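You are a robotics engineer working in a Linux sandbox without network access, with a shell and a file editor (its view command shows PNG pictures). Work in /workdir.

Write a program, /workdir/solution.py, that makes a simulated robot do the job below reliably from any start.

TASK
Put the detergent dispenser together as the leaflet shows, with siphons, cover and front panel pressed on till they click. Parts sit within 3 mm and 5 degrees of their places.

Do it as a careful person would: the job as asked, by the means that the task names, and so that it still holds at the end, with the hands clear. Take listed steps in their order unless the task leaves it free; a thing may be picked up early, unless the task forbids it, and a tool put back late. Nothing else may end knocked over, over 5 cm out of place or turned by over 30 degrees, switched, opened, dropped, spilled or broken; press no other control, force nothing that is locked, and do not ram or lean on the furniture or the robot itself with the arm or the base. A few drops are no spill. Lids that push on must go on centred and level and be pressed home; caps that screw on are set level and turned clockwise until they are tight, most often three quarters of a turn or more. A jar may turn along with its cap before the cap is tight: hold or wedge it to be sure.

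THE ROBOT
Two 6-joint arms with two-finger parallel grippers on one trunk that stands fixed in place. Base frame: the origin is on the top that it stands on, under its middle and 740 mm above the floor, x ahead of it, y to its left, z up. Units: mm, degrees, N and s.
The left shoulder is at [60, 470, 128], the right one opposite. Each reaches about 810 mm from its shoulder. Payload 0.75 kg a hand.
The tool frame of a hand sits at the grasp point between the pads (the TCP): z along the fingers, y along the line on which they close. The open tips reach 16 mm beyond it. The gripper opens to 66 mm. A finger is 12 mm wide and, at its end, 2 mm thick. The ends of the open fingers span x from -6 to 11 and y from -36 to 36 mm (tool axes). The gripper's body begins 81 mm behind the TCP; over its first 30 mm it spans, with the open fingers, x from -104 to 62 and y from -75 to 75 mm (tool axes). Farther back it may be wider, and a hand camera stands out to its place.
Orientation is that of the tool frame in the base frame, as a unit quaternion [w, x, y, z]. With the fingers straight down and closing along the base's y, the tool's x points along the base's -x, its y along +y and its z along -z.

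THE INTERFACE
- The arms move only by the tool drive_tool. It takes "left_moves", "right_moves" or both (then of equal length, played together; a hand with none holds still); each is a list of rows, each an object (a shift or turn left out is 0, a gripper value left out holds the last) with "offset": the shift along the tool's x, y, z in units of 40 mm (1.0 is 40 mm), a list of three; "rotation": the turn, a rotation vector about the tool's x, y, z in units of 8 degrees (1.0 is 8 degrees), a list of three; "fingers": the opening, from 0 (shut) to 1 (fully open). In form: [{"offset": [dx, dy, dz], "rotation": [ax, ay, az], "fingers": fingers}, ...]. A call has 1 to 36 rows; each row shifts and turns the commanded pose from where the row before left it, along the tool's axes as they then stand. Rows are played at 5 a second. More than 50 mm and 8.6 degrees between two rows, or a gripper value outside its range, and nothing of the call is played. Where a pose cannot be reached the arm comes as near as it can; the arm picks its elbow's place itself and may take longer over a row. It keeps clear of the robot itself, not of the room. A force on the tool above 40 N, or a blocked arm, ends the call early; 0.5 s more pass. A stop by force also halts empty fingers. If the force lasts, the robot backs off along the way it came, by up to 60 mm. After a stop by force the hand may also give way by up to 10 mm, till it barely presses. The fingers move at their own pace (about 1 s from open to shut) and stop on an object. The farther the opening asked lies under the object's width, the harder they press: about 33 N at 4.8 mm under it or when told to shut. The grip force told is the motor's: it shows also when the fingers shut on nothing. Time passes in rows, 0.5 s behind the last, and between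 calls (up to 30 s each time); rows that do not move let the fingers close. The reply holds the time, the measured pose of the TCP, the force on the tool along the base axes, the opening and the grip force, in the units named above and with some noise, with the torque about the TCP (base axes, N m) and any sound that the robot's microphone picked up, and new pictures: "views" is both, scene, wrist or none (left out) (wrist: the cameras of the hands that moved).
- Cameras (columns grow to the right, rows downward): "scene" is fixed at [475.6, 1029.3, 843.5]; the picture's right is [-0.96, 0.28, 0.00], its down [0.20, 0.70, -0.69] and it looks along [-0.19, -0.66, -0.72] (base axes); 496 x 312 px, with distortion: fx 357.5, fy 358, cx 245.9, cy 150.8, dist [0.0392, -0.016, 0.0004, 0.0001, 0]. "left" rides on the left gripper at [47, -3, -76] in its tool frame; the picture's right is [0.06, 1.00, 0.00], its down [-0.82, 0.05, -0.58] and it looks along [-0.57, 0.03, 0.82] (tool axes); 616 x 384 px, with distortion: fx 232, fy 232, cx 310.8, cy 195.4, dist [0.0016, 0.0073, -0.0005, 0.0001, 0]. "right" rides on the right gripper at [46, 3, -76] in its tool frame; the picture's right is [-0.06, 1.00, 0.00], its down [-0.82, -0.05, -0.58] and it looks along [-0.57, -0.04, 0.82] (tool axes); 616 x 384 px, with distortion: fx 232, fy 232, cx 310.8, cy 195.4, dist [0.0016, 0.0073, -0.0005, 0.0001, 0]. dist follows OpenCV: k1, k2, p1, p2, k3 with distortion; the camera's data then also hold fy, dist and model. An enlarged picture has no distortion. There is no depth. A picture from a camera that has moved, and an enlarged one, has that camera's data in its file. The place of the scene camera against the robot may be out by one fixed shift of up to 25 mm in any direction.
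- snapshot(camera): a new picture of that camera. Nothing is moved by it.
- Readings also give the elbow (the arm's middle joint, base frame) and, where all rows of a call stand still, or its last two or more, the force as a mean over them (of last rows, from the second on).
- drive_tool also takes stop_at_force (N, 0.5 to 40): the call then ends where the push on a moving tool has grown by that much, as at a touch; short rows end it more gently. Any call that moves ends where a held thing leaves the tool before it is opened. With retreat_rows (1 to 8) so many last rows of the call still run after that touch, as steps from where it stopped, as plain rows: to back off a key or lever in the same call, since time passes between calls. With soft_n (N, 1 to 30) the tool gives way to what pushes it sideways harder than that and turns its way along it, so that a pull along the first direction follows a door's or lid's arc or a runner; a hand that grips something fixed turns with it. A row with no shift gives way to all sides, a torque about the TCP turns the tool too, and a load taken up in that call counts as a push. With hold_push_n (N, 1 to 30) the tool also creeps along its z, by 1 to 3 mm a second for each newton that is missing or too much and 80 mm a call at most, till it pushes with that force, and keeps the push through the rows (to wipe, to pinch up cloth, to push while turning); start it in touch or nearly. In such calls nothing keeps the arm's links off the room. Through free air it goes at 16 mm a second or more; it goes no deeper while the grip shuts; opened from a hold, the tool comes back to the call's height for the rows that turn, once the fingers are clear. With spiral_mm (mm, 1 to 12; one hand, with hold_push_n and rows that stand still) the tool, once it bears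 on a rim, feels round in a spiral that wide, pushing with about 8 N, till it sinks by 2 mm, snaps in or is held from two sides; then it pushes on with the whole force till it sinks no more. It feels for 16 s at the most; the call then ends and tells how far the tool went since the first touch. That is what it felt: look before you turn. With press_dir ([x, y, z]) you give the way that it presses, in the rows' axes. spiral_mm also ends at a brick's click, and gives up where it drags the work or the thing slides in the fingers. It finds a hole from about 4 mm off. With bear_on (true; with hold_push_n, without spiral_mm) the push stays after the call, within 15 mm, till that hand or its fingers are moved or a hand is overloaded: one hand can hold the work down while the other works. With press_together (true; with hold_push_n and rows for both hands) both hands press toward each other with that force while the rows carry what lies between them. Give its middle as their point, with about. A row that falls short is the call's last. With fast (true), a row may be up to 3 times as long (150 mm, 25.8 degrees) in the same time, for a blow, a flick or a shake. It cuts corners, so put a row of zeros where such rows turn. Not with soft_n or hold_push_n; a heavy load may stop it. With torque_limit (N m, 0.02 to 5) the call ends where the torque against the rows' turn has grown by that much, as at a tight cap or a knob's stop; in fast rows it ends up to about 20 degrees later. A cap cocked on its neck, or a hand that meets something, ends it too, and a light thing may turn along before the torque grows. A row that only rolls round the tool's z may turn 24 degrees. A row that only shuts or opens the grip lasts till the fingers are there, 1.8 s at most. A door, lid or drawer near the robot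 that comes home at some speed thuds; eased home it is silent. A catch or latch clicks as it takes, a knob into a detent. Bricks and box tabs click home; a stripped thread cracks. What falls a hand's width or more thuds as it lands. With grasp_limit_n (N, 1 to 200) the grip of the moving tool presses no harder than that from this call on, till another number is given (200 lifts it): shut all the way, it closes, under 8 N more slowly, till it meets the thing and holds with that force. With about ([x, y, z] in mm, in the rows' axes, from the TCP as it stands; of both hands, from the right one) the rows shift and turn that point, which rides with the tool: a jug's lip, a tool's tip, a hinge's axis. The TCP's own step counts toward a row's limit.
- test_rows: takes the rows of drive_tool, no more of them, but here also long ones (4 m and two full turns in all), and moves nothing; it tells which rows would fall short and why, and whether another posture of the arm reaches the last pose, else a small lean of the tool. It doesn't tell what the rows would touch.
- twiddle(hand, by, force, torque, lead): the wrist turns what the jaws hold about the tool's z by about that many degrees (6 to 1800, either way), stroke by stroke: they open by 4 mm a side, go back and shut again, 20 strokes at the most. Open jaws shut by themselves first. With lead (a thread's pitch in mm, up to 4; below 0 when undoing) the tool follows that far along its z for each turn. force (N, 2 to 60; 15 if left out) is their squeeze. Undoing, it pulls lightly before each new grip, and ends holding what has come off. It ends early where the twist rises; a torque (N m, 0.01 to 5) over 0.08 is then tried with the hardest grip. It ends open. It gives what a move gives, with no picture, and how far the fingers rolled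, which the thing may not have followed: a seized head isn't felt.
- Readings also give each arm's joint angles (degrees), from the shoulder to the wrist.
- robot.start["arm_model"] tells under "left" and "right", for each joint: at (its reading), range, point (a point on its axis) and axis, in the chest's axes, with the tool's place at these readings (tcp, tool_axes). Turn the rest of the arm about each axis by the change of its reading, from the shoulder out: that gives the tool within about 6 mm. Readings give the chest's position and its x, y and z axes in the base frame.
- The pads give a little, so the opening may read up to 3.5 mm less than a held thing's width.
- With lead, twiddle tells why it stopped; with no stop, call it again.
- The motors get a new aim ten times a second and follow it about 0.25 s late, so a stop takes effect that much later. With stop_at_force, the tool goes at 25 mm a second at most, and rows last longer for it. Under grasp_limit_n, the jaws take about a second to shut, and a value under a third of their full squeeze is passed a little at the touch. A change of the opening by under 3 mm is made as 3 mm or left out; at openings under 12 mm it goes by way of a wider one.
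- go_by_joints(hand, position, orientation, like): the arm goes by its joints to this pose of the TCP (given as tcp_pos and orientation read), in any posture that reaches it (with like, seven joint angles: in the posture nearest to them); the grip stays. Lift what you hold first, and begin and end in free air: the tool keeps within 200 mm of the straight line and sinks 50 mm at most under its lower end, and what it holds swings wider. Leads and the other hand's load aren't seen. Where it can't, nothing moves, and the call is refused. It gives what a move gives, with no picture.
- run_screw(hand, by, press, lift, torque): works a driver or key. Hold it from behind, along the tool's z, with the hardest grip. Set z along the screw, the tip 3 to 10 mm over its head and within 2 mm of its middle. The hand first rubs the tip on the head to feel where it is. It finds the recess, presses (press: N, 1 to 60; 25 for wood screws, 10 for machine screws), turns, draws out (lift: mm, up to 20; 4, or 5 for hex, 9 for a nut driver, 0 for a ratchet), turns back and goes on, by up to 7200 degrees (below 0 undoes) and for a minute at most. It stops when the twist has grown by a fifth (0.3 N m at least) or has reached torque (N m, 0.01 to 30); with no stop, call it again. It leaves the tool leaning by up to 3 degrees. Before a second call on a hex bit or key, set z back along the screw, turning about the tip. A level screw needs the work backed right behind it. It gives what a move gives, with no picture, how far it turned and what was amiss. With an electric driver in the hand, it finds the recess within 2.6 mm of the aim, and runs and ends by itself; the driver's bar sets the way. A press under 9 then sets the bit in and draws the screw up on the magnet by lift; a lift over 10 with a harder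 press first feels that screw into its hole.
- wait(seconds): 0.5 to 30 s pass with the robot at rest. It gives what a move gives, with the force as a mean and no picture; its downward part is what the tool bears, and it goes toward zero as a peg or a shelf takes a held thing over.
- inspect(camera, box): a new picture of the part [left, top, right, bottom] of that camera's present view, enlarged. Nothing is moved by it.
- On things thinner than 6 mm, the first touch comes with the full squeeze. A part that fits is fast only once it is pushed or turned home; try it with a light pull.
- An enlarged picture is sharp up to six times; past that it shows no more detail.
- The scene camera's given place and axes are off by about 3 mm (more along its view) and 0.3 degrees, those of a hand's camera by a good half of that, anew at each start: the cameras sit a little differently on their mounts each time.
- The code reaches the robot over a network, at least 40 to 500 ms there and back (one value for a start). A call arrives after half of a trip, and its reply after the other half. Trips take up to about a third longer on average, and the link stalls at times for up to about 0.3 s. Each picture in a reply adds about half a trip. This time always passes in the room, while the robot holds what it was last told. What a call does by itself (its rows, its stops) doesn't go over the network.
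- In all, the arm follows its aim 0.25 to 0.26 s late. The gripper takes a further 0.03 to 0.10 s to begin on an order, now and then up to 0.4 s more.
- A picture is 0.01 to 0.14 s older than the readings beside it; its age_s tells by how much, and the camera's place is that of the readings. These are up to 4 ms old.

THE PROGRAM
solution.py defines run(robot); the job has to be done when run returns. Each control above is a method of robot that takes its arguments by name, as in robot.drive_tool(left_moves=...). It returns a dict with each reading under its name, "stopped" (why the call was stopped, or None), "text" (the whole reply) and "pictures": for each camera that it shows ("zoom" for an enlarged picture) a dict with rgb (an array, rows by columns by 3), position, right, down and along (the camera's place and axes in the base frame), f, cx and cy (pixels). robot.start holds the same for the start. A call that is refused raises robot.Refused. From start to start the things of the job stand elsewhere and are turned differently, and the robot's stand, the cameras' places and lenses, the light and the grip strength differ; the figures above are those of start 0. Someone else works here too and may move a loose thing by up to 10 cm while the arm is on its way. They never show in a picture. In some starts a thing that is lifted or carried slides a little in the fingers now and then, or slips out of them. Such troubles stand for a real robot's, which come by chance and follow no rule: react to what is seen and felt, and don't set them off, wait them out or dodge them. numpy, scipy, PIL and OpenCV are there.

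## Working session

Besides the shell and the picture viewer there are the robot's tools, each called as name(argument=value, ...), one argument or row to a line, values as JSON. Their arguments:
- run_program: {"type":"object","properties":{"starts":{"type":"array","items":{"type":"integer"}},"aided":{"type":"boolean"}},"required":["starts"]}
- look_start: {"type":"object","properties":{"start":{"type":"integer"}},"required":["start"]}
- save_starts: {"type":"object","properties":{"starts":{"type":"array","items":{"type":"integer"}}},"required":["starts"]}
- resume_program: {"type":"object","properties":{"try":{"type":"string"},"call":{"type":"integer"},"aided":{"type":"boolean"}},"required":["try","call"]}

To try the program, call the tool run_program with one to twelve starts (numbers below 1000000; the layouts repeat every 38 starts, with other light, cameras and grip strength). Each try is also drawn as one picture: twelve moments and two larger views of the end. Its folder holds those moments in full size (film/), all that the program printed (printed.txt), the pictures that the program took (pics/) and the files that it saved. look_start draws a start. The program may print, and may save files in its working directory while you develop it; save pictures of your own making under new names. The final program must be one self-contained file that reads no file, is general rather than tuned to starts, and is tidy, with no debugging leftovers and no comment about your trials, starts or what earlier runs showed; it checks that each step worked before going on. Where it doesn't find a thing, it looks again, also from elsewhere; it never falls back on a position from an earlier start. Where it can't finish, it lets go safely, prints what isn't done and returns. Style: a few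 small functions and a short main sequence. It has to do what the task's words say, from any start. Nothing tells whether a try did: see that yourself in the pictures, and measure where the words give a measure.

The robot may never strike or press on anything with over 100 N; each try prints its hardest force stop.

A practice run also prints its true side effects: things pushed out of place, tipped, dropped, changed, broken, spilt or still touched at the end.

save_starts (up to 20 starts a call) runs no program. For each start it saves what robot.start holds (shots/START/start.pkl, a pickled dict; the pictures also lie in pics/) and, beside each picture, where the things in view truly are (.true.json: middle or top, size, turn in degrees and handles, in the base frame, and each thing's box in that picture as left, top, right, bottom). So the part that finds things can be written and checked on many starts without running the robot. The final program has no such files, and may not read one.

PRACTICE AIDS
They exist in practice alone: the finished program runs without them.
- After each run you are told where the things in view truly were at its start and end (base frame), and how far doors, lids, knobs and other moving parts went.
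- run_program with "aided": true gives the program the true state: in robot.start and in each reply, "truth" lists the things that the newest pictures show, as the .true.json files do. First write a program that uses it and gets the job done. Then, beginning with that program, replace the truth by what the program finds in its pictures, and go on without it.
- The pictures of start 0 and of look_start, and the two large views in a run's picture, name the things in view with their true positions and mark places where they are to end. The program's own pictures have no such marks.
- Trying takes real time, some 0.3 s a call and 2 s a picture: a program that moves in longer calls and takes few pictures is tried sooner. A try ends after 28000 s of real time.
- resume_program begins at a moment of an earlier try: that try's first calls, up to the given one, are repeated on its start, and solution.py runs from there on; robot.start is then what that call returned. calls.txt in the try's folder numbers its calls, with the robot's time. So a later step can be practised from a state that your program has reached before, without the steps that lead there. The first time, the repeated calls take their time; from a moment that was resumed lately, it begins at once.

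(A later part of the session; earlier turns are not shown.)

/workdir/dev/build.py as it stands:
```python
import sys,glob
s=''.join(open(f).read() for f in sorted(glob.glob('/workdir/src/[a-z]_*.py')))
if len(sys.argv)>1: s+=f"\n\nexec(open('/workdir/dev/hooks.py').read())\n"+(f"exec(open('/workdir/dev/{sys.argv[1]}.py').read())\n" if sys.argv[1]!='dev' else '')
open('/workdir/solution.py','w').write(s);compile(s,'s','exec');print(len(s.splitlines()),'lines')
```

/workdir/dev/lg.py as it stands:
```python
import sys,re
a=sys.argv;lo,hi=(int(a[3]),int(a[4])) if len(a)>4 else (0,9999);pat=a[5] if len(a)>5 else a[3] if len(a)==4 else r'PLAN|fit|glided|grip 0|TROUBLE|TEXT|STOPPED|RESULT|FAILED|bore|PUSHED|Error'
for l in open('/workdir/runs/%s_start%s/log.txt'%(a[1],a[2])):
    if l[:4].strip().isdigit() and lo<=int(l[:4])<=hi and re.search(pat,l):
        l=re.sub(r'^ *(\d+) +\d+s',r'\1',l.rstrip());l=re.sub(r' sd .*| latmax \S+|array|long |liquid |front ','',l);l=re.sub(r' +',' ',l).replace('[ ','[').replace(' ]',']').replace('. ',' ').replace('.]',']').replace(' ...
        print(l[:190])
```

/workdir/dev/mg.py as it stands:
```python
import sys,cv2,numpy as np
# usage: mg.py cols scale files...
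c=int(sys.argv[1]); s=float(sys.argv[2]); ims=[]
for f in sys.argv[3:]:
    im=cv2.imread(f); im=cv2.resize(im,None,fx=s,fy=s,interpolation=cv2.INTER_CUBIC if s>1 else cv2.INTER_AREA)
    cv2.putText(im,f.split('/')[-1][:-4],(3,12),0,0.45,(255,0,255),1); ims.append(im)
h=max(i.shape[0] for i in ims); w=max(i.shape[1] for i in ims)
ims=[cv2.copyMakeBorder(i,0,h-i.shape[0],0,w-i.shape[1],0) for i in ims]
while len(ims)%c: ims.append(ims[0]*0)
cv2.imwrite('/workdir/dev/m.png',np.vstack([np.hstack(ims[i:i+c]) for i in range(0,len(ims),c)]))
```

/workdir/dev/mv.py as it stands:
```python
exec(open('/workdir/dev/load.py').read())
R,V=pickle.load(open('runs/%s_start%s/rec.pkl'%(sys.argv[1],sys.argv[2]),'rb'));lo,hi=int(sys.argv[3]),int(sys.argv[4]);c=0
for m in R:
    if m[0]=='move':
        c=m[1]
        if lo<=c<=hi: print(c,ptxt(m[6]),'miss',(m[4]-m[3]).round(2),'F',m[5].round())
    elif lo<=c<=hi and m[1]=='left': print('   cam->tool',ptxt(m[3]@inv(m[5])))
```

View /workdir/dev/m.png

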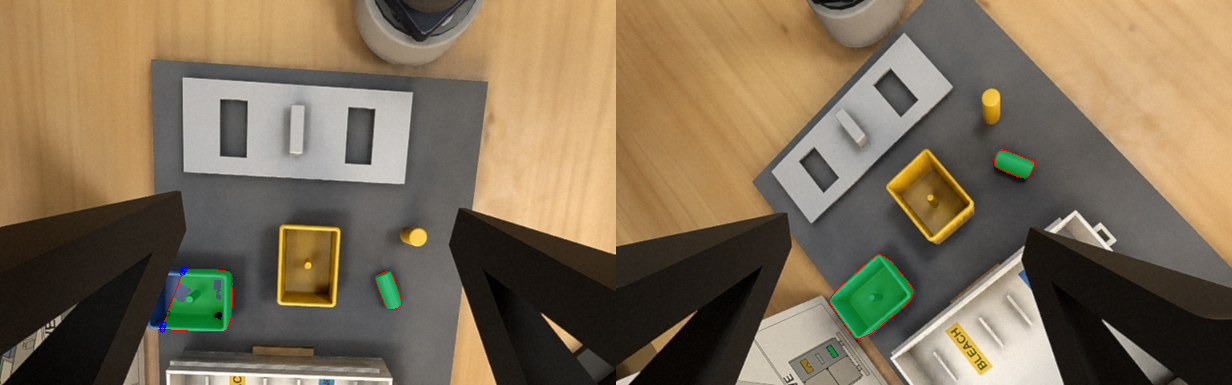

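```bash
cd /workdir; timeout 400 python3 dev/rtest.py 018 020 021 2>&1 | cut -c1-220 | grep -v "s $"; (python3 dev/mock.py 0 1 2 4 8 13 | grep -v "put together"); python3 dev/build.py dev
```

```text
018_start10 6 views 22s MISSING softener insert
018_start24 4 views 21s MISSING bleach siphon
018_start31 6 views 18s MISSING softener insert
018_start34 6 views 21s bleach insert d3 a7
018_start39 4 views 19s bleach siphon d3 a7
020_start31 6 views 23s softener siphon d3 a7
021_start34 4 views 22s bleach insert d4 a6
021_start39 4 views 22s bleach siphon d3 a7
    ld21* lb0* bi1* si0* bs60* ss9 ss41* cc0* fp26 fp0* 266 calls 8s
    ld16* lb0* bi0* si0* bs13 bs41* ss7 ss13 ss41* cc0* fp7 fp13 fp0* 343 calls 12s
    ld3 ld17* lb0* bi1* si0* bs20* ss81* cc0* fp27 fp0* 267 calls 6s
    ld21* lb0* bi1* si1* bs101* ss8 ss41* cc0* fp0* 238 calls 6s
    ld3 ld17* lb0* bi1* si0* bs1* ss3 ss8 ss41* cc0* fp26 fp0* 313 calls 9s
    ld17* lb0* bi1* si0* bs20* ss81* cc1* fp1* 223 calls 4s
1230 lines
```

run_program(
  starts=[211,234,260,217,205,244,263,246],
  aided=false,
)

```text
start 211: the program ran to its end; ended at 749 s after 464 calls; force stops 0; side effects: none; picture: runs/026_start211/film.png
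truly, at the start (base frame, mm): long divider middle [516.0, 382.0, 35.0], turned -45.0 degrees; liquid baffle middle [467.0, 332.0, 38.0], turned -45.0 degrees; softener insert middle [297.0, 68.0, 31.0], turned -18.0 degrees; bleach insert middle [192.0, 117.0, 31.0], turned -88.0 degrees; softener siphon middle [173.0, 194.0, 29.0], turned -135.0 degrees; bleach siphon middle [131.0, 152.0, 29.0], turned -135.0 degrees; insert cover middle [148.0, 14.0, 24.0], turned -135.0 degrees; front panel middle [568.0, 434.0, 47.0], turned 135.0 degrees; detergent dispenser middle [356.0, 224.0, 37.0], turned -135.0 degrees; grey work board middle [343.0, 237.0, 12.0], turned -135.0 degrees; dispenser leaflet middle [552.0, 50.0, 133.0], turned -138.0 degrees
truly, at the end (base frame, mm): long divider middle [355.0, 212.0, 39.0], turned -45.0 degrees; liquid baffle middle [389.0, 245.0, 42.0], turned 46.0 degrees; softener insert middle [298.0, 216.0, 35.0], turned -135.0 degrees; bleach insert middle [362.0, 153.0, 35.0], turned -135.0 degrees; bleach siphon middle [362.0, 153.0, 37.0], turned 146.0 degrees; insert cover middle [329.0, 186.0, 71.0], turned 45.0 degrees; front panel middle [279.0, 299.0, 48.0], turned -135.0 degrees; detergent dispenser middle [357.0, 222.0, 37.0], turned -135.0 degrees; grey work board middle [343.0, 237.0, 12.0], turned -135.0 degrees; dispenser leaflet middle [552.0, 50.0, 133.0], turned -138.0 degrees
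The dispenser is put together.

start 234: the program ran to its end; ended at 1711 s after 958 calls; force stops 0; side effects: none; picture: runs/026_start234/film.png
truly, at the start (base frame, mm): long divider middle [516.0, 382.0, 35.0], turned -45.0 degrees; liquid baffle middle [467.0, 332.0, 38.0], turned -45.0 degrees; softener insert middle [320.0, 55.0, 31.0], turned -103.0 degrees; bleach insert middle [191.0, 120.0, 31.0], turned -16.0 degrees; softener siphon middle [173.0, 194.0, 29.0], turned -135.0 degrees; bleach siphon middle [131.0, 152.0, 29.0], turned -135.0 degrees; insert cover middle [148.0, 14.0, 24.0], turned -135.0 degrees; front panel middle [568.0, 434.0, 47.0], turned 135.0 degrees; detergent dispenser middle [356.0, 224.0, 37.0], turned -135.0 degrees; grey work board middle [343.0, 237.0, 12.0], turned -135.0 degrees
truly, at the end (base frame, mm): long divider middle [355.0, 213.0, 39.0], turned -45.0 degrees; liquid baffle middle [387.0, 247.0, 42.0], turned 46.0 degrees; softener insert middle [194.0, 128.0, 31.0], turned 30.0 degrees; bleach insert middle [361.0, 155.0, 35.0], turned -134.0 degrees; softener siphon middle [174.0, 195.0, 29.0], turned -135.0 degrees; bleach siphon middle [131.0, 152.0, 29.0], turned -135.0 degrees; insert cover middle [149.0, 14.0, 24.0], turned -135.0 degrees; front panel middle [569.0, 434.0, 47.0], turned 135.0 degrees; detergent dispenser middle [356.0, 224.0, 37.0], turned -135.0 degrees; grey work board middle [343.0, 237.0, 12.0], turned -135.0 degrees; dispenser leaflet middle [536.0, 36.0, 133.0], turned -138.0 degrees
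softener insert: the softener insert does not go in; looking again
softener insert: the softener insert isn't where it was expected; looking again
<string>:11: UserWarning: Gimbal lock detected. Setting third angle to zero since it is not possible to uniquely determine all angles.
softener insert: the hand does not get to where it is sent; looking again
softener insert: the softener insert lies where it can't be gripped; looking again
softener insert: the softener insert lies where it can't be gripped; looking again
softener insert: the softener insert lies where it can't be gripped; looking again
softener insert: the softener insert lies where it can't be gripped; looking again
softener insert: the softener insert lies where it can't be gripped; looking again
softener insert: the softener insert lies where it can't be gripped; looking again
softener insert: the softener insert lies where it can't be gripped; looking again
softener insert: the softener insert lies where it can't be gripped; looking again
softener insert: the softener insert lies where it can't be gripped; looking again
softener insert: the softener insert lies where it can't be gripped; looking again
softener insert: the softener insert lies where it can't be gripped; looking again
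Not done: softener insert, bleach siphon, softener siphon, cover, front panel

start 260: the program ran to its end; ended at 1476 s after 796 calls; force stops 0; side effects: none; picture: runs/026_start260/film.png
truly, at the start (base frame, mm): long divider middle [516.0, 382.0, 35.0], turned -45.0 degrees; liquid baffle middle [467.0, 332.0, 38.0], turned -45.0 degrees; softener insert middle [284.0, 15.0, 31.0], turned 96.0 degrees; bleach insert middle [219.0, 106.0, 31.0], turned -135.0 degrees; softener siphon middle [200.0, 186.0, 19.0], turned -26.0 degrees; bleach siphon middle [132.0, 143.0, 19.0], turned -66.0 degrees; insert cover middle [148.0, 14.0, 24.0], turned -135.0 degrees; front panel middle [568.0, 434.0, 47.0], turned 135.0 degrees; detergent dispenser middle [356.0, 224.0, 37.0], turned -135.0 degrees; grey work board middle [343.0, 237.0, 12.0], turned -135.0 degrees
truly, at the end (base frame, mm): long divider middle [355.0, 213.0, 39.0], turned -45.0 degrees; liquid baffle middle [388.0, 246.0, 42.0], turned 45.0 degrees; softener insert middle [297.0, 218.0, 35.0], turned 45.0 degrees; bleach insert middle [360.0, 153.0, 35.0], turned 45.0 degrees; softener siphon middle [297.0, 218.0, 37.0], turned -172.0 degrees; bleach siphon middle [360.0, 153.0, 37.0], turned 139.0 degrees; insert cover middle [328.0, 187.0, 71.0], turned 45.0 degrees; front panel middle [279.0, 301.0, 48.0], turned -135.0 degrees; detergent dispenser middle [356.0, 224.0, 37.0], turned -135.0 degrees; grey work board middle [343.0, 237.0, 12.0], turned -135.0 degrees; dispenser leaflet middle [601.0, 117.0, 133.0], turned -134.0 degrees
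bleach siphon: the bleach siphon isn't where it was expected; looking again
front panel: the front panel does not go in; looking again
The dispenser is put together.

start 217: the program ran to its end; ended at 824 s after 487 calls; force stops 0; side effects: none; picture: runs/026_start217/film.png
truly, at the start (base frame, mm): long divider middle [405.0, 324.0, 29.0], turned 135.0 degrees; liquid baffle middle [467.0, 332.0, 38.0], turned -45.0 degrees; softener insert middle [342.0, 56.0, 31.0], turned 136.0 degrees; bleach insert middle [192.0, 115.0, 31.0], turned -167.0 degrees; softener siphon middle [173.0, 194.0, 29.0], turned -135.0 degrees; bleach siphon middle [131.0, 152.0, 29.0], turned -135.0 degrees; insert cover middle [148.0, 14.0, 24.0], turned -135.0 degrees; front panel middle [598.0, 475.0, 25.0], turned -40.0 degrees; detergent dispenser middle [356.0, 224.0, 37.0], turned -135.0 degrees; grey work board middle [343.0, 237.0, 12.0], turned -135.0 degrees
truly, at the end (base frame, mm): long divider middle [354.0, 213.0, 39.0], turned -45.0 degrees; liquid baffle middle [387.0, 245.0, 42.0], turned 45.0 degrees; softener insert middle [296.0, 219.0, 35.0], turned -135.0 degrees; bleach insert middle [358.0, 155.0, 35.0], turned 44.0 degrees; bleach siphon middle [358.0, 155.0, 37.0], turned 148.0 degrees; insert cover middle [328.0, 186.0, 71.0], turned 45.0 degrees; front panel middle [279.0, 300.0, 48.0], turned -135.0 degrees; detergent dispenser middle [356.0, 223.0, 37.0], turned -135.0 degrees; grey work board middle [343.0, 237.0, 12.0], turned -135.0 degrees; dispenser leaflet middle [592.0, 79.0, 133.0], turned -134.0 degrees
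The dispenser is put together.

start 205: the program ran to its end; ended at 950 s after 564 calls; force stops 0; side effects: none; picture: runs/026_start205/film.png
truly, at the start (base frame, mm): long divider middle [481.0, 417.0, 35.0], turned -45.0 degrees; liquid baffle middle [431.0, 368.0, 38.0], turned -45.0 degrees; softener insert middle [281.0, 75.0, 31.0], turned -26.0 degrees; bleach insert middle [184.0, 141.0, 31.0], turned -135.0 degrees; softener siphon middle [161.0, 229.0, 19.0], turned -109.0 degrees; bleach siphon middle [95.0, 187.0, 29.0], turned -135.0 degrees; insert cover middle [113.0, 49.0, 24.0], turned -135.0 degrees; front panel middle [575.0, 521.0, 24.0], turned 62.0 degrees; detergent dispenser middle [321.0, 259.0, 37.0], turned -135.0 degrees; grey work board middle [308.0, 272.0, 12.0], turned -135.0 degrees; dispenser leaflet middle [502.0, 78.0, 133.0], turned -135.0 degrees
truly, at the end (base frame, mm): long divider middle [320.0, 249.0, 39.0], turned -45.0 degrees; liquid baffle middle [354.0, 282.0, 42.0], turned 45.0 degrees; softener insert middle [263.0, 254.0, 35.0], turned -135.0 degrees; bleach insert middle [327.0, 190.0, 35.0], turned 45.0 degrees; softener siphon middle [263.0, 254.0, 37.0], turned 56.0 degrees; bleach siphon middle [327.0, 190.0, 37.0], turned 22.0 degrees; insert cover middle [294.0, 223.0, 71.0], turned -135.0 degrees; front panel middle [244.0, 336.0, 48.0], turned -135.0 degrees; detergent dispenser middle [322.0, 259.0, 37.0], turned -135.0 degrees; grey work board middle [308.0, 272.0, 12.0], turned -135.0 degrees; dispenser leaflet middle [502.0, 78.0, 133.0], turned -135.0 degrees
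The dispenser is put together.

start 244: the program ran to its end; ended at 943 s after 470 calls; force stops 0; side effects: none; picture: runs/026_start244/film.png
truly, at the start (base frame, mm): long divider middle [516.0, 382.0, 35.0], turned -45.0 degrees; liquid baffle middle [467.0, 332.0, 38.0], turned -45.0 degrees; softener insert middle [307.0, 27.0, 31.0], turned -107.0 degrees; bleach insert middle [231.0, 138.0, 31.0], turned 167.0 degrees; softener siphon middle [173.0, 194.0, 29.0], turned -135.0 degrees; bleach siphon middle [131.0, 152.0, 29.0], turned -135.0 degrees; insert cover middle [148.0, 14.0, 24.0], turned -135.0 degrees; front panel middle [606.0, 487.0, 24.0], turned -156.0 degrees; detergent dispenser middle [356.0, 224.0, 37.0], turned -135.0 degrees; grey work board middle [343.0, 237.0, 12.0], turned -135.0 degrees
truly, at the end (base frame, mm): long divider middle [355.0, 213.0, 39.0], turned -45.0 degrees; liquid baffle middle [388.0, 245.0, 42.0], turned 45.0 degrees; softener insert middle [298.0, 217.0, 35.0], turned -135.0 degrees; bleach insert middle [361.0, 153.0, 35.0], turned 45.0 degrees; bleach siphon middle [361.0, 153.0, 37.0], turned -71.0 degrees; insert cover middle [329.0, 186.0, 71.0], turned 45.0 degrees; front panel middle [279.0, 300.0, 48.0], turned -135.0 degrees; detergent dispenser middle [357.0, 223.0, 37.0], turned -135.0 degrees; grey work board middle [343.0, 237.0, 12.0], turned -135.0 degrees; dispenser leaflet middle [526.0, 16.0, 133.0], turned -134.0 degrees
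The dispenser is put together.

start 263: the program ran to its end; ended at 1035 s after 487 calls; force stops 0; side effects: none; picture: runs/026_start263/film.png
truly, at the start (base frame, mm): long divider middle [516.0, 382.0, 35.0], turned -45.0 degrees; liquid baffle middle [467.0, 332.0, 38.0], turned -45.0 degrees; softener insert middle [283.0, 42.0, 31.0], turned -135.0 degrees; bleach insert middle [220.0, 118.0, 31.0], turned -7.0 degrees; softener siphon middle [157.0, 202.0, 19.0], turned -21.0 degrees; bleach siphon middle [120.0, 148.0, 19.0], turned -147.0 degrees; insert cover middle [148.0, 14.0, 24.0], turned -135.0 degrees; front panel middle [568.0, 434.0, 47.0], turned 135.0 degrees; detergent dispenser middle [356.0, 224.0, 37.0], turned -135.0 degrees; grey work board middle [343.0, 237.0, 12.0], turned -135.0 degrees; dispenser leaflet middle [572.0, 88.0, 133.0], turned -135.0 degrees
truly, at the end (base frame, mm): long divider middle [355.0, 212.0, 39.0], turned -45.0 degrees; liquid baffle middle [387.0, 244.0, 42.0], turned 45.0 degrees; softener insert middle [298.0, 216.0, 35.0], turned -135.0 degrees; bleach insert middle [362.0, 153.0, 35.0], turned -135.0 degrees; bleach siphon middle [362.0, 153.0, 37.0], turned 112.0 degrees; insert cover middle [328.0, 186.0, 71.0], turned 45.0 degrees; front panel middle [279.0, 299.0, 48.0], turned -135.0 degrees; detergent dispenser middle [356.0, 222.0, 37.0], turned -135.0 degrees; grey work board middle [343.0, 237.0, 12.0], turned -135.0 degrees; dispenser leaflet middle [572.0, 88.0, 133.0], turned -135.0 degrees
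The dispenser is put together.

start 246: the program ran to its end; ended at 526 s after 168 calls; force stops 0; side effects: none; picture: runs/026_start246/film.png
truly, at the start (base frame, mm): long divider middle [516.0, 382.0, 35.0], turned -45.0 degrees; liquid baffle middle [467.0, 332.0, 38.0], turned -45.0 degrees; softener insert middle [289.0, 28.0, 31.0], turned 21.0 degrees; bleach insert middle [221.0, 151.0, 31.0], turned 51.0 degrees; softener siphon middle [144.0, 191.0, 19.0], turned 5.0 degrees; bleach siphon middle [131.0, 152.0, 29.0], turned -135.0 degrees; insert cover middle [148.0, 14.0, 24.0], turned -135.0 degrees; front panel middle [568.0, 434.0, 47.0], turned 135.0 degrees; detergent dispenser middle [356.0, 224.0, 37.0], turned -135.0 degrees; grey work board middle [343.0, 237.0, 12.0], turned -135.0 degrees
truly, at the end (base frame, mm): long divider middle [390.0, 249.0, 49.0], turned 11.0 degrees; liquid baffle middle [467.0, 332.0, 38.0], turned -45.0 degrees; softener insert middle [289.0, 28.0, 31.0], turned 21.0 degrees; bleach insert middle [221.0, 151.0, 31.0], turned 51.0 degrees; softener siphon middle [148.0, 193.0, 19.0], turned 31.0 degrees; bleach siphon middle [131.0, 152.0, 29.0], turned -135.0 degrees; insert cover middle [149.0, 14.0, 24.0], turned -135.0 degrees; front panel middle [568.0, 434.0, 47.0], turned 135.0 degrees; detergent dispenser middle [356.0, 225.0, 37.0], turned -135.0 degrees; grey work board middle [343.0, 237.0, 12.0], turned -135.0 degrees; dispenser leaflet middle [556.0, 64.0, 133.0], turned -135.0 degrees
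long divider: the hand does not get to where it is sent; looking again
long divider: there is no clear way for the hand; looking again
long divider: there is no clear way for the hand; looking again
long divider: there is no clear way for the hand; looking again
long divider: there is no clear way for the hand; looking again
long divider: there is no clear way for the hand; looking again
long divider: there is no clear way for the hand; looking again
long divider: there is no clear way for the hand; looking again
long divider: there is no clear way for the hand; looking again
long divider: there is no clear way for the hand; looking again
long divider: there is no clear way for the hand; looking again
long divider: there is no clear way for the hand; looking again
long divider: there is no clear way for the hand; looking again
long divider: there is no clear way for the hand; looking again
long divider: there is no clear way for the hand; looking again
long divider: there is no clear way for the hand; looking again
Not done: long divider, liquid baffle, bleach insert, softener insert, bleach siphon, softener siphon, cover, front panel
```

```bash
cd /workdir; python3 dev/lg.py 026 246 20 175 "PLAN|TROUBLE|PUSHED|FOUND|fit |glided|settled|STOP|grip 0" | cut -c1-200 | head -70
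```

```text
24 FOUND divider [-226.5 -5.3 12.9] [90 -0.2 0.9] mid [-226.1 -5.4 36.9] truth None
24 FOUND baffle [-155.9 -5.2 11.8] [90 0 0.1] mid [-155.8 -5.2 38.8] truth None
24 FOUND bleach insert [148.8 -51.3 13.2] [6.1 -2 -1.9] mid [148 -50.8 33.2] truth None
24 FOUND softener insert [186.7 84.6 11.9] [156 0.2 0.6] mid [186.8 84.9 31.9] truth None
24 FOUND bleach siphon [210.5 -115.6 11.4] [-129.7 0.1 0] mid [210.4 -115.6 28.9] truth None
24 FOUND softener siphon [177.5 -117.2 19.4] [-14.5 0.1 87.7] mid [173.1 -134.2 20.1] truth None
24 FOUND cover [295.5 -5.5 12.2] [180 -0.6 -0.2] mid [295.7 -5.5 24.7] truth None
24 FOUND panel [-313.9 -5.6 13.2] [90.1 0.2 0.5] mid [-312.2 -5.4 49.2] truth None
27 PLAN divider grip 21 [-225.9 -28.4 48.8] [-90 0.2 179.1] to [8 0 15.4] [90 0 0] True q [-11 23 93 4 62 37] [-42 11 112 4 56 6]
30 fit divider m0.64 n428 [-225.3 -7.1 15.6] [90 2.8 0.2] step [1.1 -1.8 2.7 -2.9 -0.7 0.1] err 
32 settled [0.83 0.19 0.86 -0.33 -0.16 -0.11]
35 glided left 0.7 off [0.5 0 0.7 0.1 0 -0.1] w16.8 15.9:3 6.6:3 0.7:3
36 grip 0 -> 1.7
40 fit divider m0.38 n648 [6.6 -3 76.7] [101.4 7.5 1.4] step [-0.9 -1.9 -0.8 -7.8 -0.9 0.1] err 
44 settled [-0.95 0.05 -0.77 0.04 0.3 0.14]
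46 fit divider m0.37 n591 [7.8 -3.7 76.7] [101.4 7.4 0.1] step [-0.4 -4.2 7.1 -7.5 -0.9 0.1] err 
48 settled [-0.02 -0.08 0.69 0.19 0.22 0.15]
52 glided left 9.2 off [-0.8 1.4 9.2 0.6 0.2 0] w1.7 9.1:7 9.1:10 9.1:12 9.2:0
52 PUSHED: not entered
55 fit divider m0.32 n534 [5.7 2 75.5] [101.4 7.3 0.5] step [-1.6 2.1 -0.1 -7.2 -0.7 0.2] err 
63 settled [-0.17 1.12 1.61 0.37 0.3 -0.11]
65 fit divider m0.34 n474 [8.5 2 77.1] [100.9 7.5 -1] step [-0.6 0.5 5.2 -7.7 -1.9 0.3] err 
73 TROUBLE the hand does not get to where it is sent
74 STOPPED stopped in row 21 (left hand): the held thing left the tool; the commanded pose is now the measured one
74 TROUBLE the part slipped out of the fingers
168 TROUBLE there is no clear way for the hand
168 TROUBLE there is no clear way for the hand
168 TROUBLE there is no clear way for the hand
168 TROUBLE there is no clear way for the hand
168 TROUBLE there is no clear way for the hand
168 TROUBLE there is no clear way for the hand
168 TROUBLE there is no clear way for the hand
168 TROUBLE there is no clear way for the hand
168 TROUBLE there is no clear way for the hand
168 TROUBLE there is no clear way for the hand
168 TROUBLE there is no clear way for the hand
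168 TROUBLE there is no clear way for the hand
168 TROUBLE there is no clear way for the hand
168 TROUBLE there is no clear way for the hand
168 TROUBLE there is no clear way for the hand
168 TROUBLE there is no clear way for the hand
```

View /workdir/runs/026_start246/film.png

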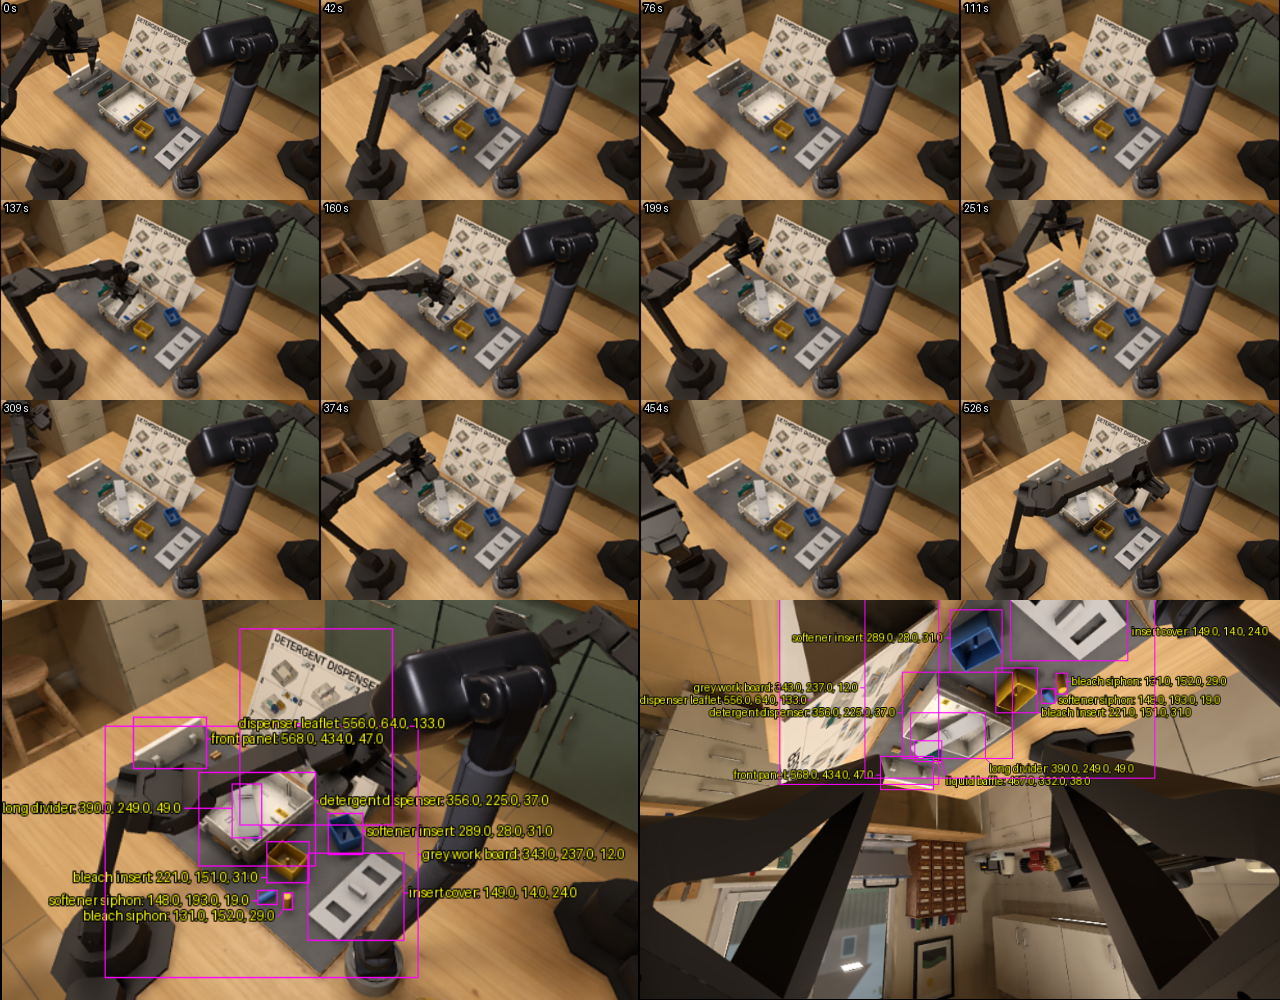

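```bash
cd /workdir; python3 dev/mg.py 2 1 runs/026_start246/v0030_fit_0.jpg runs/026_start246/v0055_fit_0.jpg runs/026_start246/v0040_fit_*.jpg runs/026_start246/v0046_fit_*.jpg; python3 dev/lg.py 026 246 28 75 locate | cut -c1-120
```

```text
29 locate l m0.65 n419 [-1.1 -4.8 -3.8 0.4 -0.3 0]
39 locate l m0.83 n487 [0.8 -1.2 1.1 -0.1 0 -0.1]
40 locate r m0.63 n746 [0.9 -0.7 -1.8 -0.1 0.1 0.3]
45 locate l m0.81 n450 [0.2 0.3 -0.1 0 -0.1 0.2]
46 locate r m0.62 n780 [0.1 -0.2 0.1 0 0 0]
54 locate l m0.79 n521 [-0.1 -0.3 -0.2 0 0 -0]
55 locate r m0.63 n745 [0.4 -0.5 0.2 0 0.1 0.1]
64 locate l m0.79 n509 [0.1 0 -0.3 0 0 0]
65 locate r m0.63 n777 [0.4 -0.5 0.4 0 0.1 0]
```

View /workdir/dev/m.png

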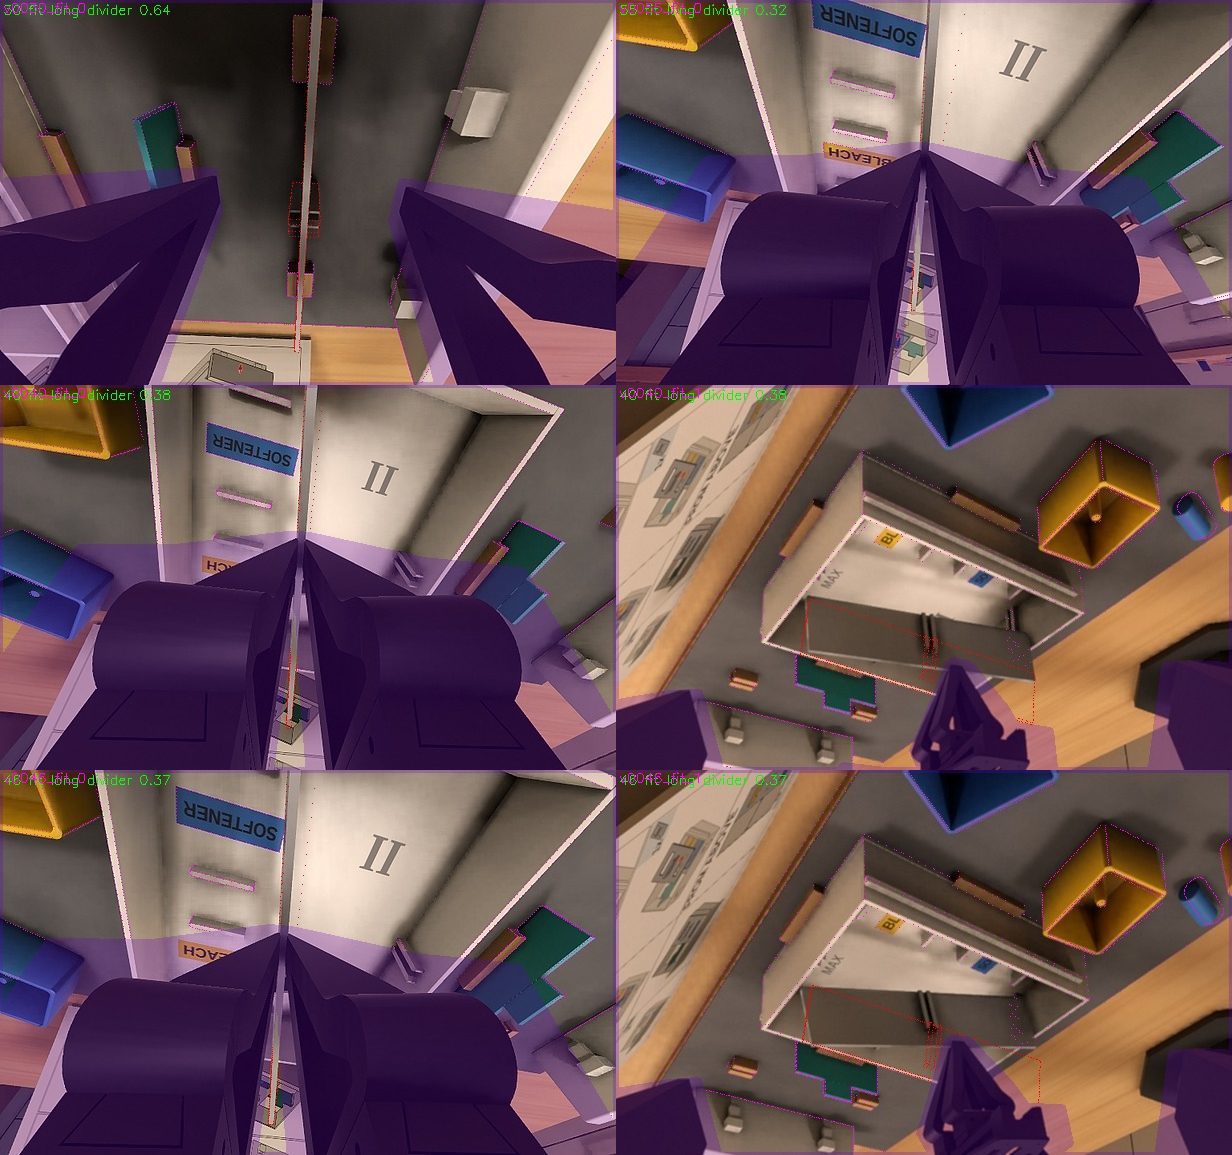

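```bash
cd /workdir; grep -H "STOPPED" runs/01[5-9]*/log.txt runs/02*/log.txt | cut -c1-110; python3 dev/lg.py 026 246 140 170 | cut -c1-140 | head -20;  python3 dev/mv.py 026 246 150 170 | cut -c1-200
```

```text
runs/016_start66/log.txt: 356 702s STOPPED stopped in row 36 (left hand): the held thing left the tool; the co
runs/020_start31/log.txt: 471 930s STOPPED stopped in row 10 (left hand): the held thing left the tool; the co
runs/020_start34/log.txt: 100 257s STOPPED stopped in row 3 (left hand): the held thing left the tool; the com
runs/022_start48/log.txt: 460 1258s STOPPED stopped in row 7 (left hand): the held thing left the tool; the co
runs/024_start200/log.txt: 489 2014s STOPPED stopped in row 11 (left hand): the held thing left the tool; the 
runs/024_start214/log.txt: 484 1956s STOPPED stopped in row 7 (left hand): the held thing left the tool; the c
runs/026_start246/log.txt:  74 250s STOPPED stopped in row 21 (left hand): the held thing left the tool; the c
168 TROUBLE there is no clear way for the hand
168 TROUBLE there is no clear way for the hand
168 TROUBLE there is no clear way for the hand
168 TROUBLE there is no clear way for the hand
168 TROUBLE there is no clear way for the hand
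168 TROUBLE there is no clear way for the hand
168 TROUBLE there is no clear way for the hand
168 TROUBLE there is no clear way for the hand
168 TROUBLE there is no clear way for the hand
168 TROUBLE there is no clear way for the hand
168 TROUBLE there is no clear way for the hand
168 TROUBLE there is no clear way for the hand
168 TROUBLE there is no clear way for the hand
168 TROUBLE there is no clear way for the hand
168 TROUBLE there is no clear way for the hand
168 RESULT divider False False None
168 TROUBLE there is no clear way for the hand
152 [ 309.3 -223.1  323.1] [ 135.1   -7.9 -178.7] miss [-0.14  1.    0.53  0.48  0.01 -0.27] F [-5. -3. -5.]
   cam->tool [ 309.8 -223.7  323. ] [ 134.9   -7.9 -178.7]
155 [ 242.4 -225.   329.1] [135.5   1.1 172. ] miss [-0.29  0.24 -0.06  0.41  0.39 -0.21] F [6. 2. 5.]
   cam->tool [ 242.5 -224.7  328.8] [135.4   1.1 172.2]
159 [-337.4 -191.5  310.2] [-138.2  -14.4 -169.7] miss [ 0.44  0.75  0.56 -0.52  0.23  0.23] F [10. -7. -8.]
   cam->tool [-339.7 -194.5  311.4] [-137.9  -14.6 -170.3]
162 [-237.1 -231.3  315.2] [-87.2 -15.5 171.7] miss [-0.19  0.29  0.45 -0.18 -0.17 -0.27] F [-7.  5.  5.]
   cam->tool [-236.2 -231.5  313. ] [-87.4 -15.4 171.9]
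166 [279.6  19.7 309.2] [  86.5  -14.6 -170. ] miss [-0.43  1.04  0.29  0.67 -0.1   0.05] F [ -9. -11.  -9.]
   cam->tool [283.2  21.2 307.2] [  86.6  -14.4 -169.9]
```

```bash
cd /workdir; n=$(grep "PLAN softener insert" runs/026_start234/log.txt | head -1 | awk '{print $1}'); python3 dev/lg.py 026 234 $((n-30)) 700 "PLAN|TROUBLE|PUSHED|FOUND softener ins|FOUND bleach|fit |glided|STOP|grip 0" | cut -c1-190 | head -80
```

```text
133 fit bleach insert m0.49 n744 [43.7 44 69.1] [-0.2 0.3 -0.6] step [-0.6 0.2 0.5 -0.5 0.7 -0.2] err 
157 glided left 4.3 off [0 0.2 4.3 0.1 -0.1 0] w50.1 8.9:3 4.6:3 4.2:10 4.2:10 4.1:12 4.1:14 4.3:1
163 fit bleach insert m0.67 n570 [45.5 45.5 15.4] [0 0.2 -0.2] step [-0.6 0.2 -0.3 -0.3 0.3 0] err 
163 fit bleach insert m0.67 n570 [45.5 45.5 15.4] [0 0.2 -0.2] step [-0.5 0.5 0 -0.2 0.2 0] err 
163 PLAN softener insert grip 0 [145.4 86.1 53.5] [32.5 -2.1 -177.6] to [46 -45 15.4] [0 0 0] True q [-59 29 83 0 63 -136] [-48 6 118 0 54 88]
167 fit softener insert m0.59 n387 [145.1 86.7 11.9] [-147.5 -0.7 -0.4] step [-0.7 -1.7 -1.7 -3.2 1.2 -0.1] err 
171 glided left 1.0 off [0.1 0.5 1 0.2 0 -0.1] w65.1 16.2:3 8.1:3 1.0:3
172 grip 0 -> 50.2
179 fit softener insert m0.37 n737 [38.8 -49.5 75.7] [0.2 -0.4 -0.2] step [-1.7 0.6 1 -0.1 -0.8 0.3] err 
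184 fit softener insert m0.40 n742 [47.5 -45.4 68.9] [-0.4 0.3 0.6] step [1.3 0.7 -0.9 0.6 0.6 0.1] err 
217 glided left 13.2 off [0.1 0.4 13.2 0.2 -0.1 0.3] w50.0 20.1:7 18.3:7 16.8:8 15.2:7 13.4:7 13.0:12 13.2:1
222 fit softener insert m0.15 n517 [40.7 -45.4 84.3] [-0.2 -5.6 -0.4] step [-3.4 0.2 8.7 0.2 -5.4 -0.2] err 
227 fit softener insert m0.29 n646 [46.6 -44.5 71.5] [-0.1 0.7 -0.2] step [1.5 1 0.7 -0.2 0.8 -0.7] err 
239 glided left 22.4 off [-0.5 1.3 22.4 0.3 0.1 -0] w50.0 37.4:3 34.1:3 30.6:3 25.6:3 22.4:5 22.2:13 22.4:2
244 fit softener insert m0.28 n630 [44.4 -46.6 79.9] [0 2 -0.1] step [-1.3 -0.5 3.6 -0.3 1.7 -1.1] err 
249 fit softener insert m0.29 n635 [44.2 -44.5 68.6] [-0.1 0.1 0.8] step [-1.2 0.3 -1.3 0.5 0.2 -1.6] err 
263 glided left 24.9 off [-0.4 1.4 24.9 0.4 0.1 0.1] w50.0 35.2:4 30.8:3 28.0:4 24.9:7 24.8:11 24.7:14 24.9:3
268 fit softener insert m0.17 n509 [44.4 -45.6 74.3] [0.1 1 0.4] step [-1.2 0.4 -0.9 0.7 1.1 -1.6] err 
274 fit softener insert m0.30 n646 [44.8 -45 68.7] [0 -0.2 -0.1] step [-1.1 0.4 -0.9 0.7 0.1 -1.6] err 
280 glided left 50.0 off [-1.7 1.5 50 0.6 0.3 -0] w50.0 54.4:3 51.4:4 50.7:12 49.9:13 50.0:-1
285 fit softener insert m0.29 n647 [45.2 -44.9 74.2] [-0.1 1.3 0] step [-2.7 0.8 -2 0.5 1.4 -1.3] err 
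290 fit softener insert m0.16 n517 [44.6 -44.8 69.7] [0 1.1 -0.4] step [-1.7 0.6 -0.9 0.1 1.2 -1.4] err 
298 glided left 47.5 off [-1.7 0.9 47.5 0.3 0.3 -0.1] w50.0 55.2:3 50.7:3 48.2:6 47.6:9 47.4:12 47.5:-0
303 fit softener insert m0.26 n672 [45.2 -45.8 71.2] [0.1 0.6 -0.5] step [-1.8 -0.4 -4.7 -0.4 0.5 -1.1] err 
307 fit softener insert m0.32 n674 [45.1 -44.9 72.2] [0 0.5 0.2] step [0.1 0.8 1.4 0.3 -0.1 -1.2] err 
315 glided left 45.2 off [-2.8 1.3 45.2 0.5 0.2 0.1] w50.0 54.2:3 50.5:3 46.7:4 45.4:11 45.3:10 45.2:13 45.2:-0
320 fit softener insert m0.27 n676 [45.2 -45 75.7] [0.1 0.7 0.3] step [-1.5 1.7 -0.4 0.5 0.9 -1] err 
325 fit softener insert m0.27 n674 [45.1 -45.6 71.1] [0.1 0.5 -0.3] step [-1.3 1.5 0.8 0.1 0.6 -1] err 
334 glided left 45.6 off [-3.3 1.3 45.6 0.4 0.5 -0.1] w50.0 55.3:3 50.9:3 47.0:5 45.8:9 45.6:13 45.6:-0
334 TROUBLE the softener insert does not go in
338 glided left 20.4 off [-2 0.1 20.4 0.3 0.7 -0.3] w50.0 20.6:13 20.4:-0
365 FOUND softener insert [155.2 -44.4 11.9] [165.2 -0.8 0.5] mid [155.5 -44.2 31.8] truth None
365 FOUND bleach siphon [210.6 -116.1 11.5] [84.4 0.4 -0.1] mid [210.5 -116 29] truth None
365 PLAN softener insert grip 89 [155.8 -44.1 51.8] [-14.8 0.8 179.5] to [46 -45 15.4] [0 0 0] True q [-66 11 112 1 55 -95] [-48 6 118 0 54 88]
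371 fit softener insert m0.55 n403 [154.8 -42.6 11.8] [164.9 -1.4 -1.6] step [-0.4 1.7 -0.1 2.2 0 -0.3] err 
377 glided left 0.1 off [0 0.7 0.1 0.1 0.2 -0] w64.0 14.2:3 5.5:3 0.1:3
378 grip 0 -> 50.2
384 fit softener insert m0.36 n734 [40.2 -44.7 75.5] [0.2 1 1.6] step [-0.2 1.4 0.5 1.5 0.4 0.2] err 
389 fit softener insert m0.39 n741 [44.9 -46 68.8] [-0.1 0.9 -0.3] step [-1 1.2 -0.7 1.4 1 -0.1] err 
409 glided left 29.5 off [1.7 0.1 29.5 0.2 0 -0.2] w50.1 37.0:11 34.8:8 32.9:10 31.6:10 29.5:11 29.3:14 29.5:2
414 fit softener insert m0.23 n766 [35.3 -46.9 69.9] [-2 15.2 -1.7] step [-8.1 -0.9 -5.6 -0.2 15.2 -1.7] err 
419 fit softener insert m0.29 n752 [41.5 -43.9 74.4] [-0.2 8 -0.8] step [-4.3 -0.7 5.6 -0.9 8.4 -1.6] err 
438 glided left 26.4 off [1.5 0.5 26.4 0.2 -0.1 -0.3] w50.0 32.8:9 31.8:8 29.2:7 27.2:8 27.0:11 26.2:14 26.4:3
443 fit softener insert m0.17 n795 [56.9 -43.7 69.3] [0.7 -2.9 -0.2] step [10.4 0.3 -4.6 -0.5 -3 -1] err 
449 fit softener insert m0.19 n845 [50.5 -45.2 62.3] [0.1 -3.2 0.2] step [4.8 0.4 -7.4 -0.2 -3.1 -0.7] err 
475 glided left 1.1 off [2.2 -0.8 1.1 0.1 -0.1 -0.3] w49.9 9.2:10 7.1:8 5.7:9 3.8:9 1.7:8 0.9:8 1.1:-1
482 fit softener insert m0.07 n506 [48.5 -44.9 13.6] [-1.2 0.3 -0.1] step [0.1 1.3 1 -0.2 0.4 -0.9] err 
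482 fit softener insert m0.07 n532 [45.6 -44.6 16.2] [-1 -0.1 -0.4] step [-0.4 0.4 0.8 -0.4 -0.1 -1] err 
482 TROUBLE the softener insert isn't where it was expected
506 FOUND softener insert [77.4 -44.8 48.2] [38.6 87.8 -142] mid [57.4 -45 47.7] truth None
506 FOUND bleach siphon [211.3 -115.6 11.5] [84.4 0.5 0.1] mid [211.3 -115.5 29] truth None
506 PLAN softener insert grip 158 [56.5 -45.8 79.6] [-89.4 1.3 -178.3] to [-79.2 -132.8 46.3] [-150 90 0] False q [-48 3 117 -2 56 -2] [-18 -7 130 0 55 -2]
513 fit softener insert m0.56 n541 [77.7 -45.1 50.4] [14.1 87 -167.1] step [0.3 -0.3 2.1 -0.6 -1.3 0.5] err 
524 glided left 2.2 off [0.1 0.3 2.3 0.5 0 0] w53.8 15.2:3 11.7:4 7.7:4 4.2:4 2.0:8 2.1:12 2.2:3
526 grip 0 -> 37.5
529 fit softener insert m0.40 n247 [-74.8 -130.1 76.3] [97.1 88.2 -112] step [1.4 0.1 0.7 1.1 0.4 -0.8] err 
535 glided left 7.4 off [-2.1 -0.7 7.4 0.2 0.2 0] w36.4 15.7:3 11.2:4 8.6:6 7.2:17 7.4:4
540 fit softener insert m0.54 n245 [-79.6 -133.2 48] [51 86.4 -160] step [1.8 0.2 2.3 2.6 -2.5 1] err 
540 PLAN softener insert grip 46 [-105.2 -148.7 53.3] [29.7 -48.4 -178.1] to [-147.8 -129.7 11.4] [45 0 0] False q [14 11 129 -44 71 -34] [17 13 126 -48 64 138]
544 fit softener insert m0.42 n371 [-78.8 -130.9 47.3] [43.4 85.2 -168.5] step [0.8 2.3 -0.7 0.4 -1.3 0.8] err 
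553 glided left -0.4 off [0.1 0.4 -0.3 0 0.1 0.2] w66.0 20.2:2 16.9:3 13.3:4 9.2:3 4.7:3 1.8:3 -0.4:3
554 grip 0 -> 50.1
558 fit softener insert m0.41 n265 [-147.1 -129.4 40.8] [46.1 2.7 0.6] step [-0.6 0.2 -1.1 -1.8 2.5 1.2] err 
563 glided left 10.8 off [0.3 0.4 10.8 0.1 -0.2 0.1] w50.1 15.5:3 12.2:8 10.6:10 10.8:0
567 fit softener insert m0.33 n429 [-153.2 -135.9 11.6] [45.2 -0.1 -0.2] step [-5.8 -6.5 -2.6 -0.1 -0.1 0.1] err 
567 PLAN softener insert grip 1 [-153.4 -135.8 51.6] [45.2 -0.1 179.8] to [46 -45 15.4] [180 0 0] True q [-9 1 124 0 53 -98] [-48 6 117 0 55 89]
572 fit softener insert m0.38 n415 [-150.6 -135.7 12.8] [44.3 -2 2.1] step [2.6 0.1 1.1 2.9 0.3 -0.8] err 
577 glided left 0.1 off [0.1 0.1 0.1 -0.2 0 -0.2] w65.1 15.0:4 6.3:3 0.1:3
578 grip 0 -> 49.3
584 fit softener insert m0.24 n750 [41 -44.9 72] [-179.6 -1.2 0.8] step [0.9 1.6 -2 0.2 -0.3 0.5] err 
592 fit softener insert m0.25 n579 [45.3 -45.3 72.9] [179.9 4.5 -0.2] step [-0.4 2.2 3.2 0.6 -5.7 0.7] err 
611 glided left 34.1 off [4.1 0.6 34.1 0.3 -0.3 -0.1] w49.3 40.8:11 38.7:11 37.4:11 35.9:11 34.0:11 33.8:15 34.1:2
616 fit softener insert m0.20 n553 [34.4 -47.2 70.9] [179.2 -3.3 0.7] step [-8 0.3 -5.3 0 3.2 -0] err 
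622 fit softener insert m0.28 n723 [48 -45.1 69.7] [-179.9 0 -0.6] step [1.8 0.9 0.4 0.8 0.3 0.1] err 
637 glided left 29.4 off [-2.1 1.4 29.4 0.6 0.2 0.1] w49.3 42.9:3 36.8:3 34.7:2 32.0:5 30.2:5 29.2:13 29.4:2
642 fit softener insert m0.23 n739 [43.6 -45.3 72.7] [179.9 1 0.2] step [0.8 1 -3.3 0.4 -0.8 -0.1] err 
647 fit softener insert m0.22 n738 [45.7 -46.9 70.7] [180 -0.3 0.3] step [-0.4 -0.5 0.2 0.1 0.3 0] err 
664 glided left 27.2 off [-4.5 0.8 27.2 0.3 0.3 0.4] w49.3 31.5:7 30.1:8 29.6:9 28.5:10 27.6:10 27.1:13 27.2:3
669 fit softener insert m0.20 n564 [42.9 -42.3 81.2] [-180 -0.7 -0.5] step [-3.6 2.4 5.1 0.8 0.8 0.6] err 
675 fit softener insert m0.25 n531 [41.9 -44.6 76.4] [-179.9 -2.7 0] step [-4.3 2.8 6.8 0.9 3 0.9] err 
```

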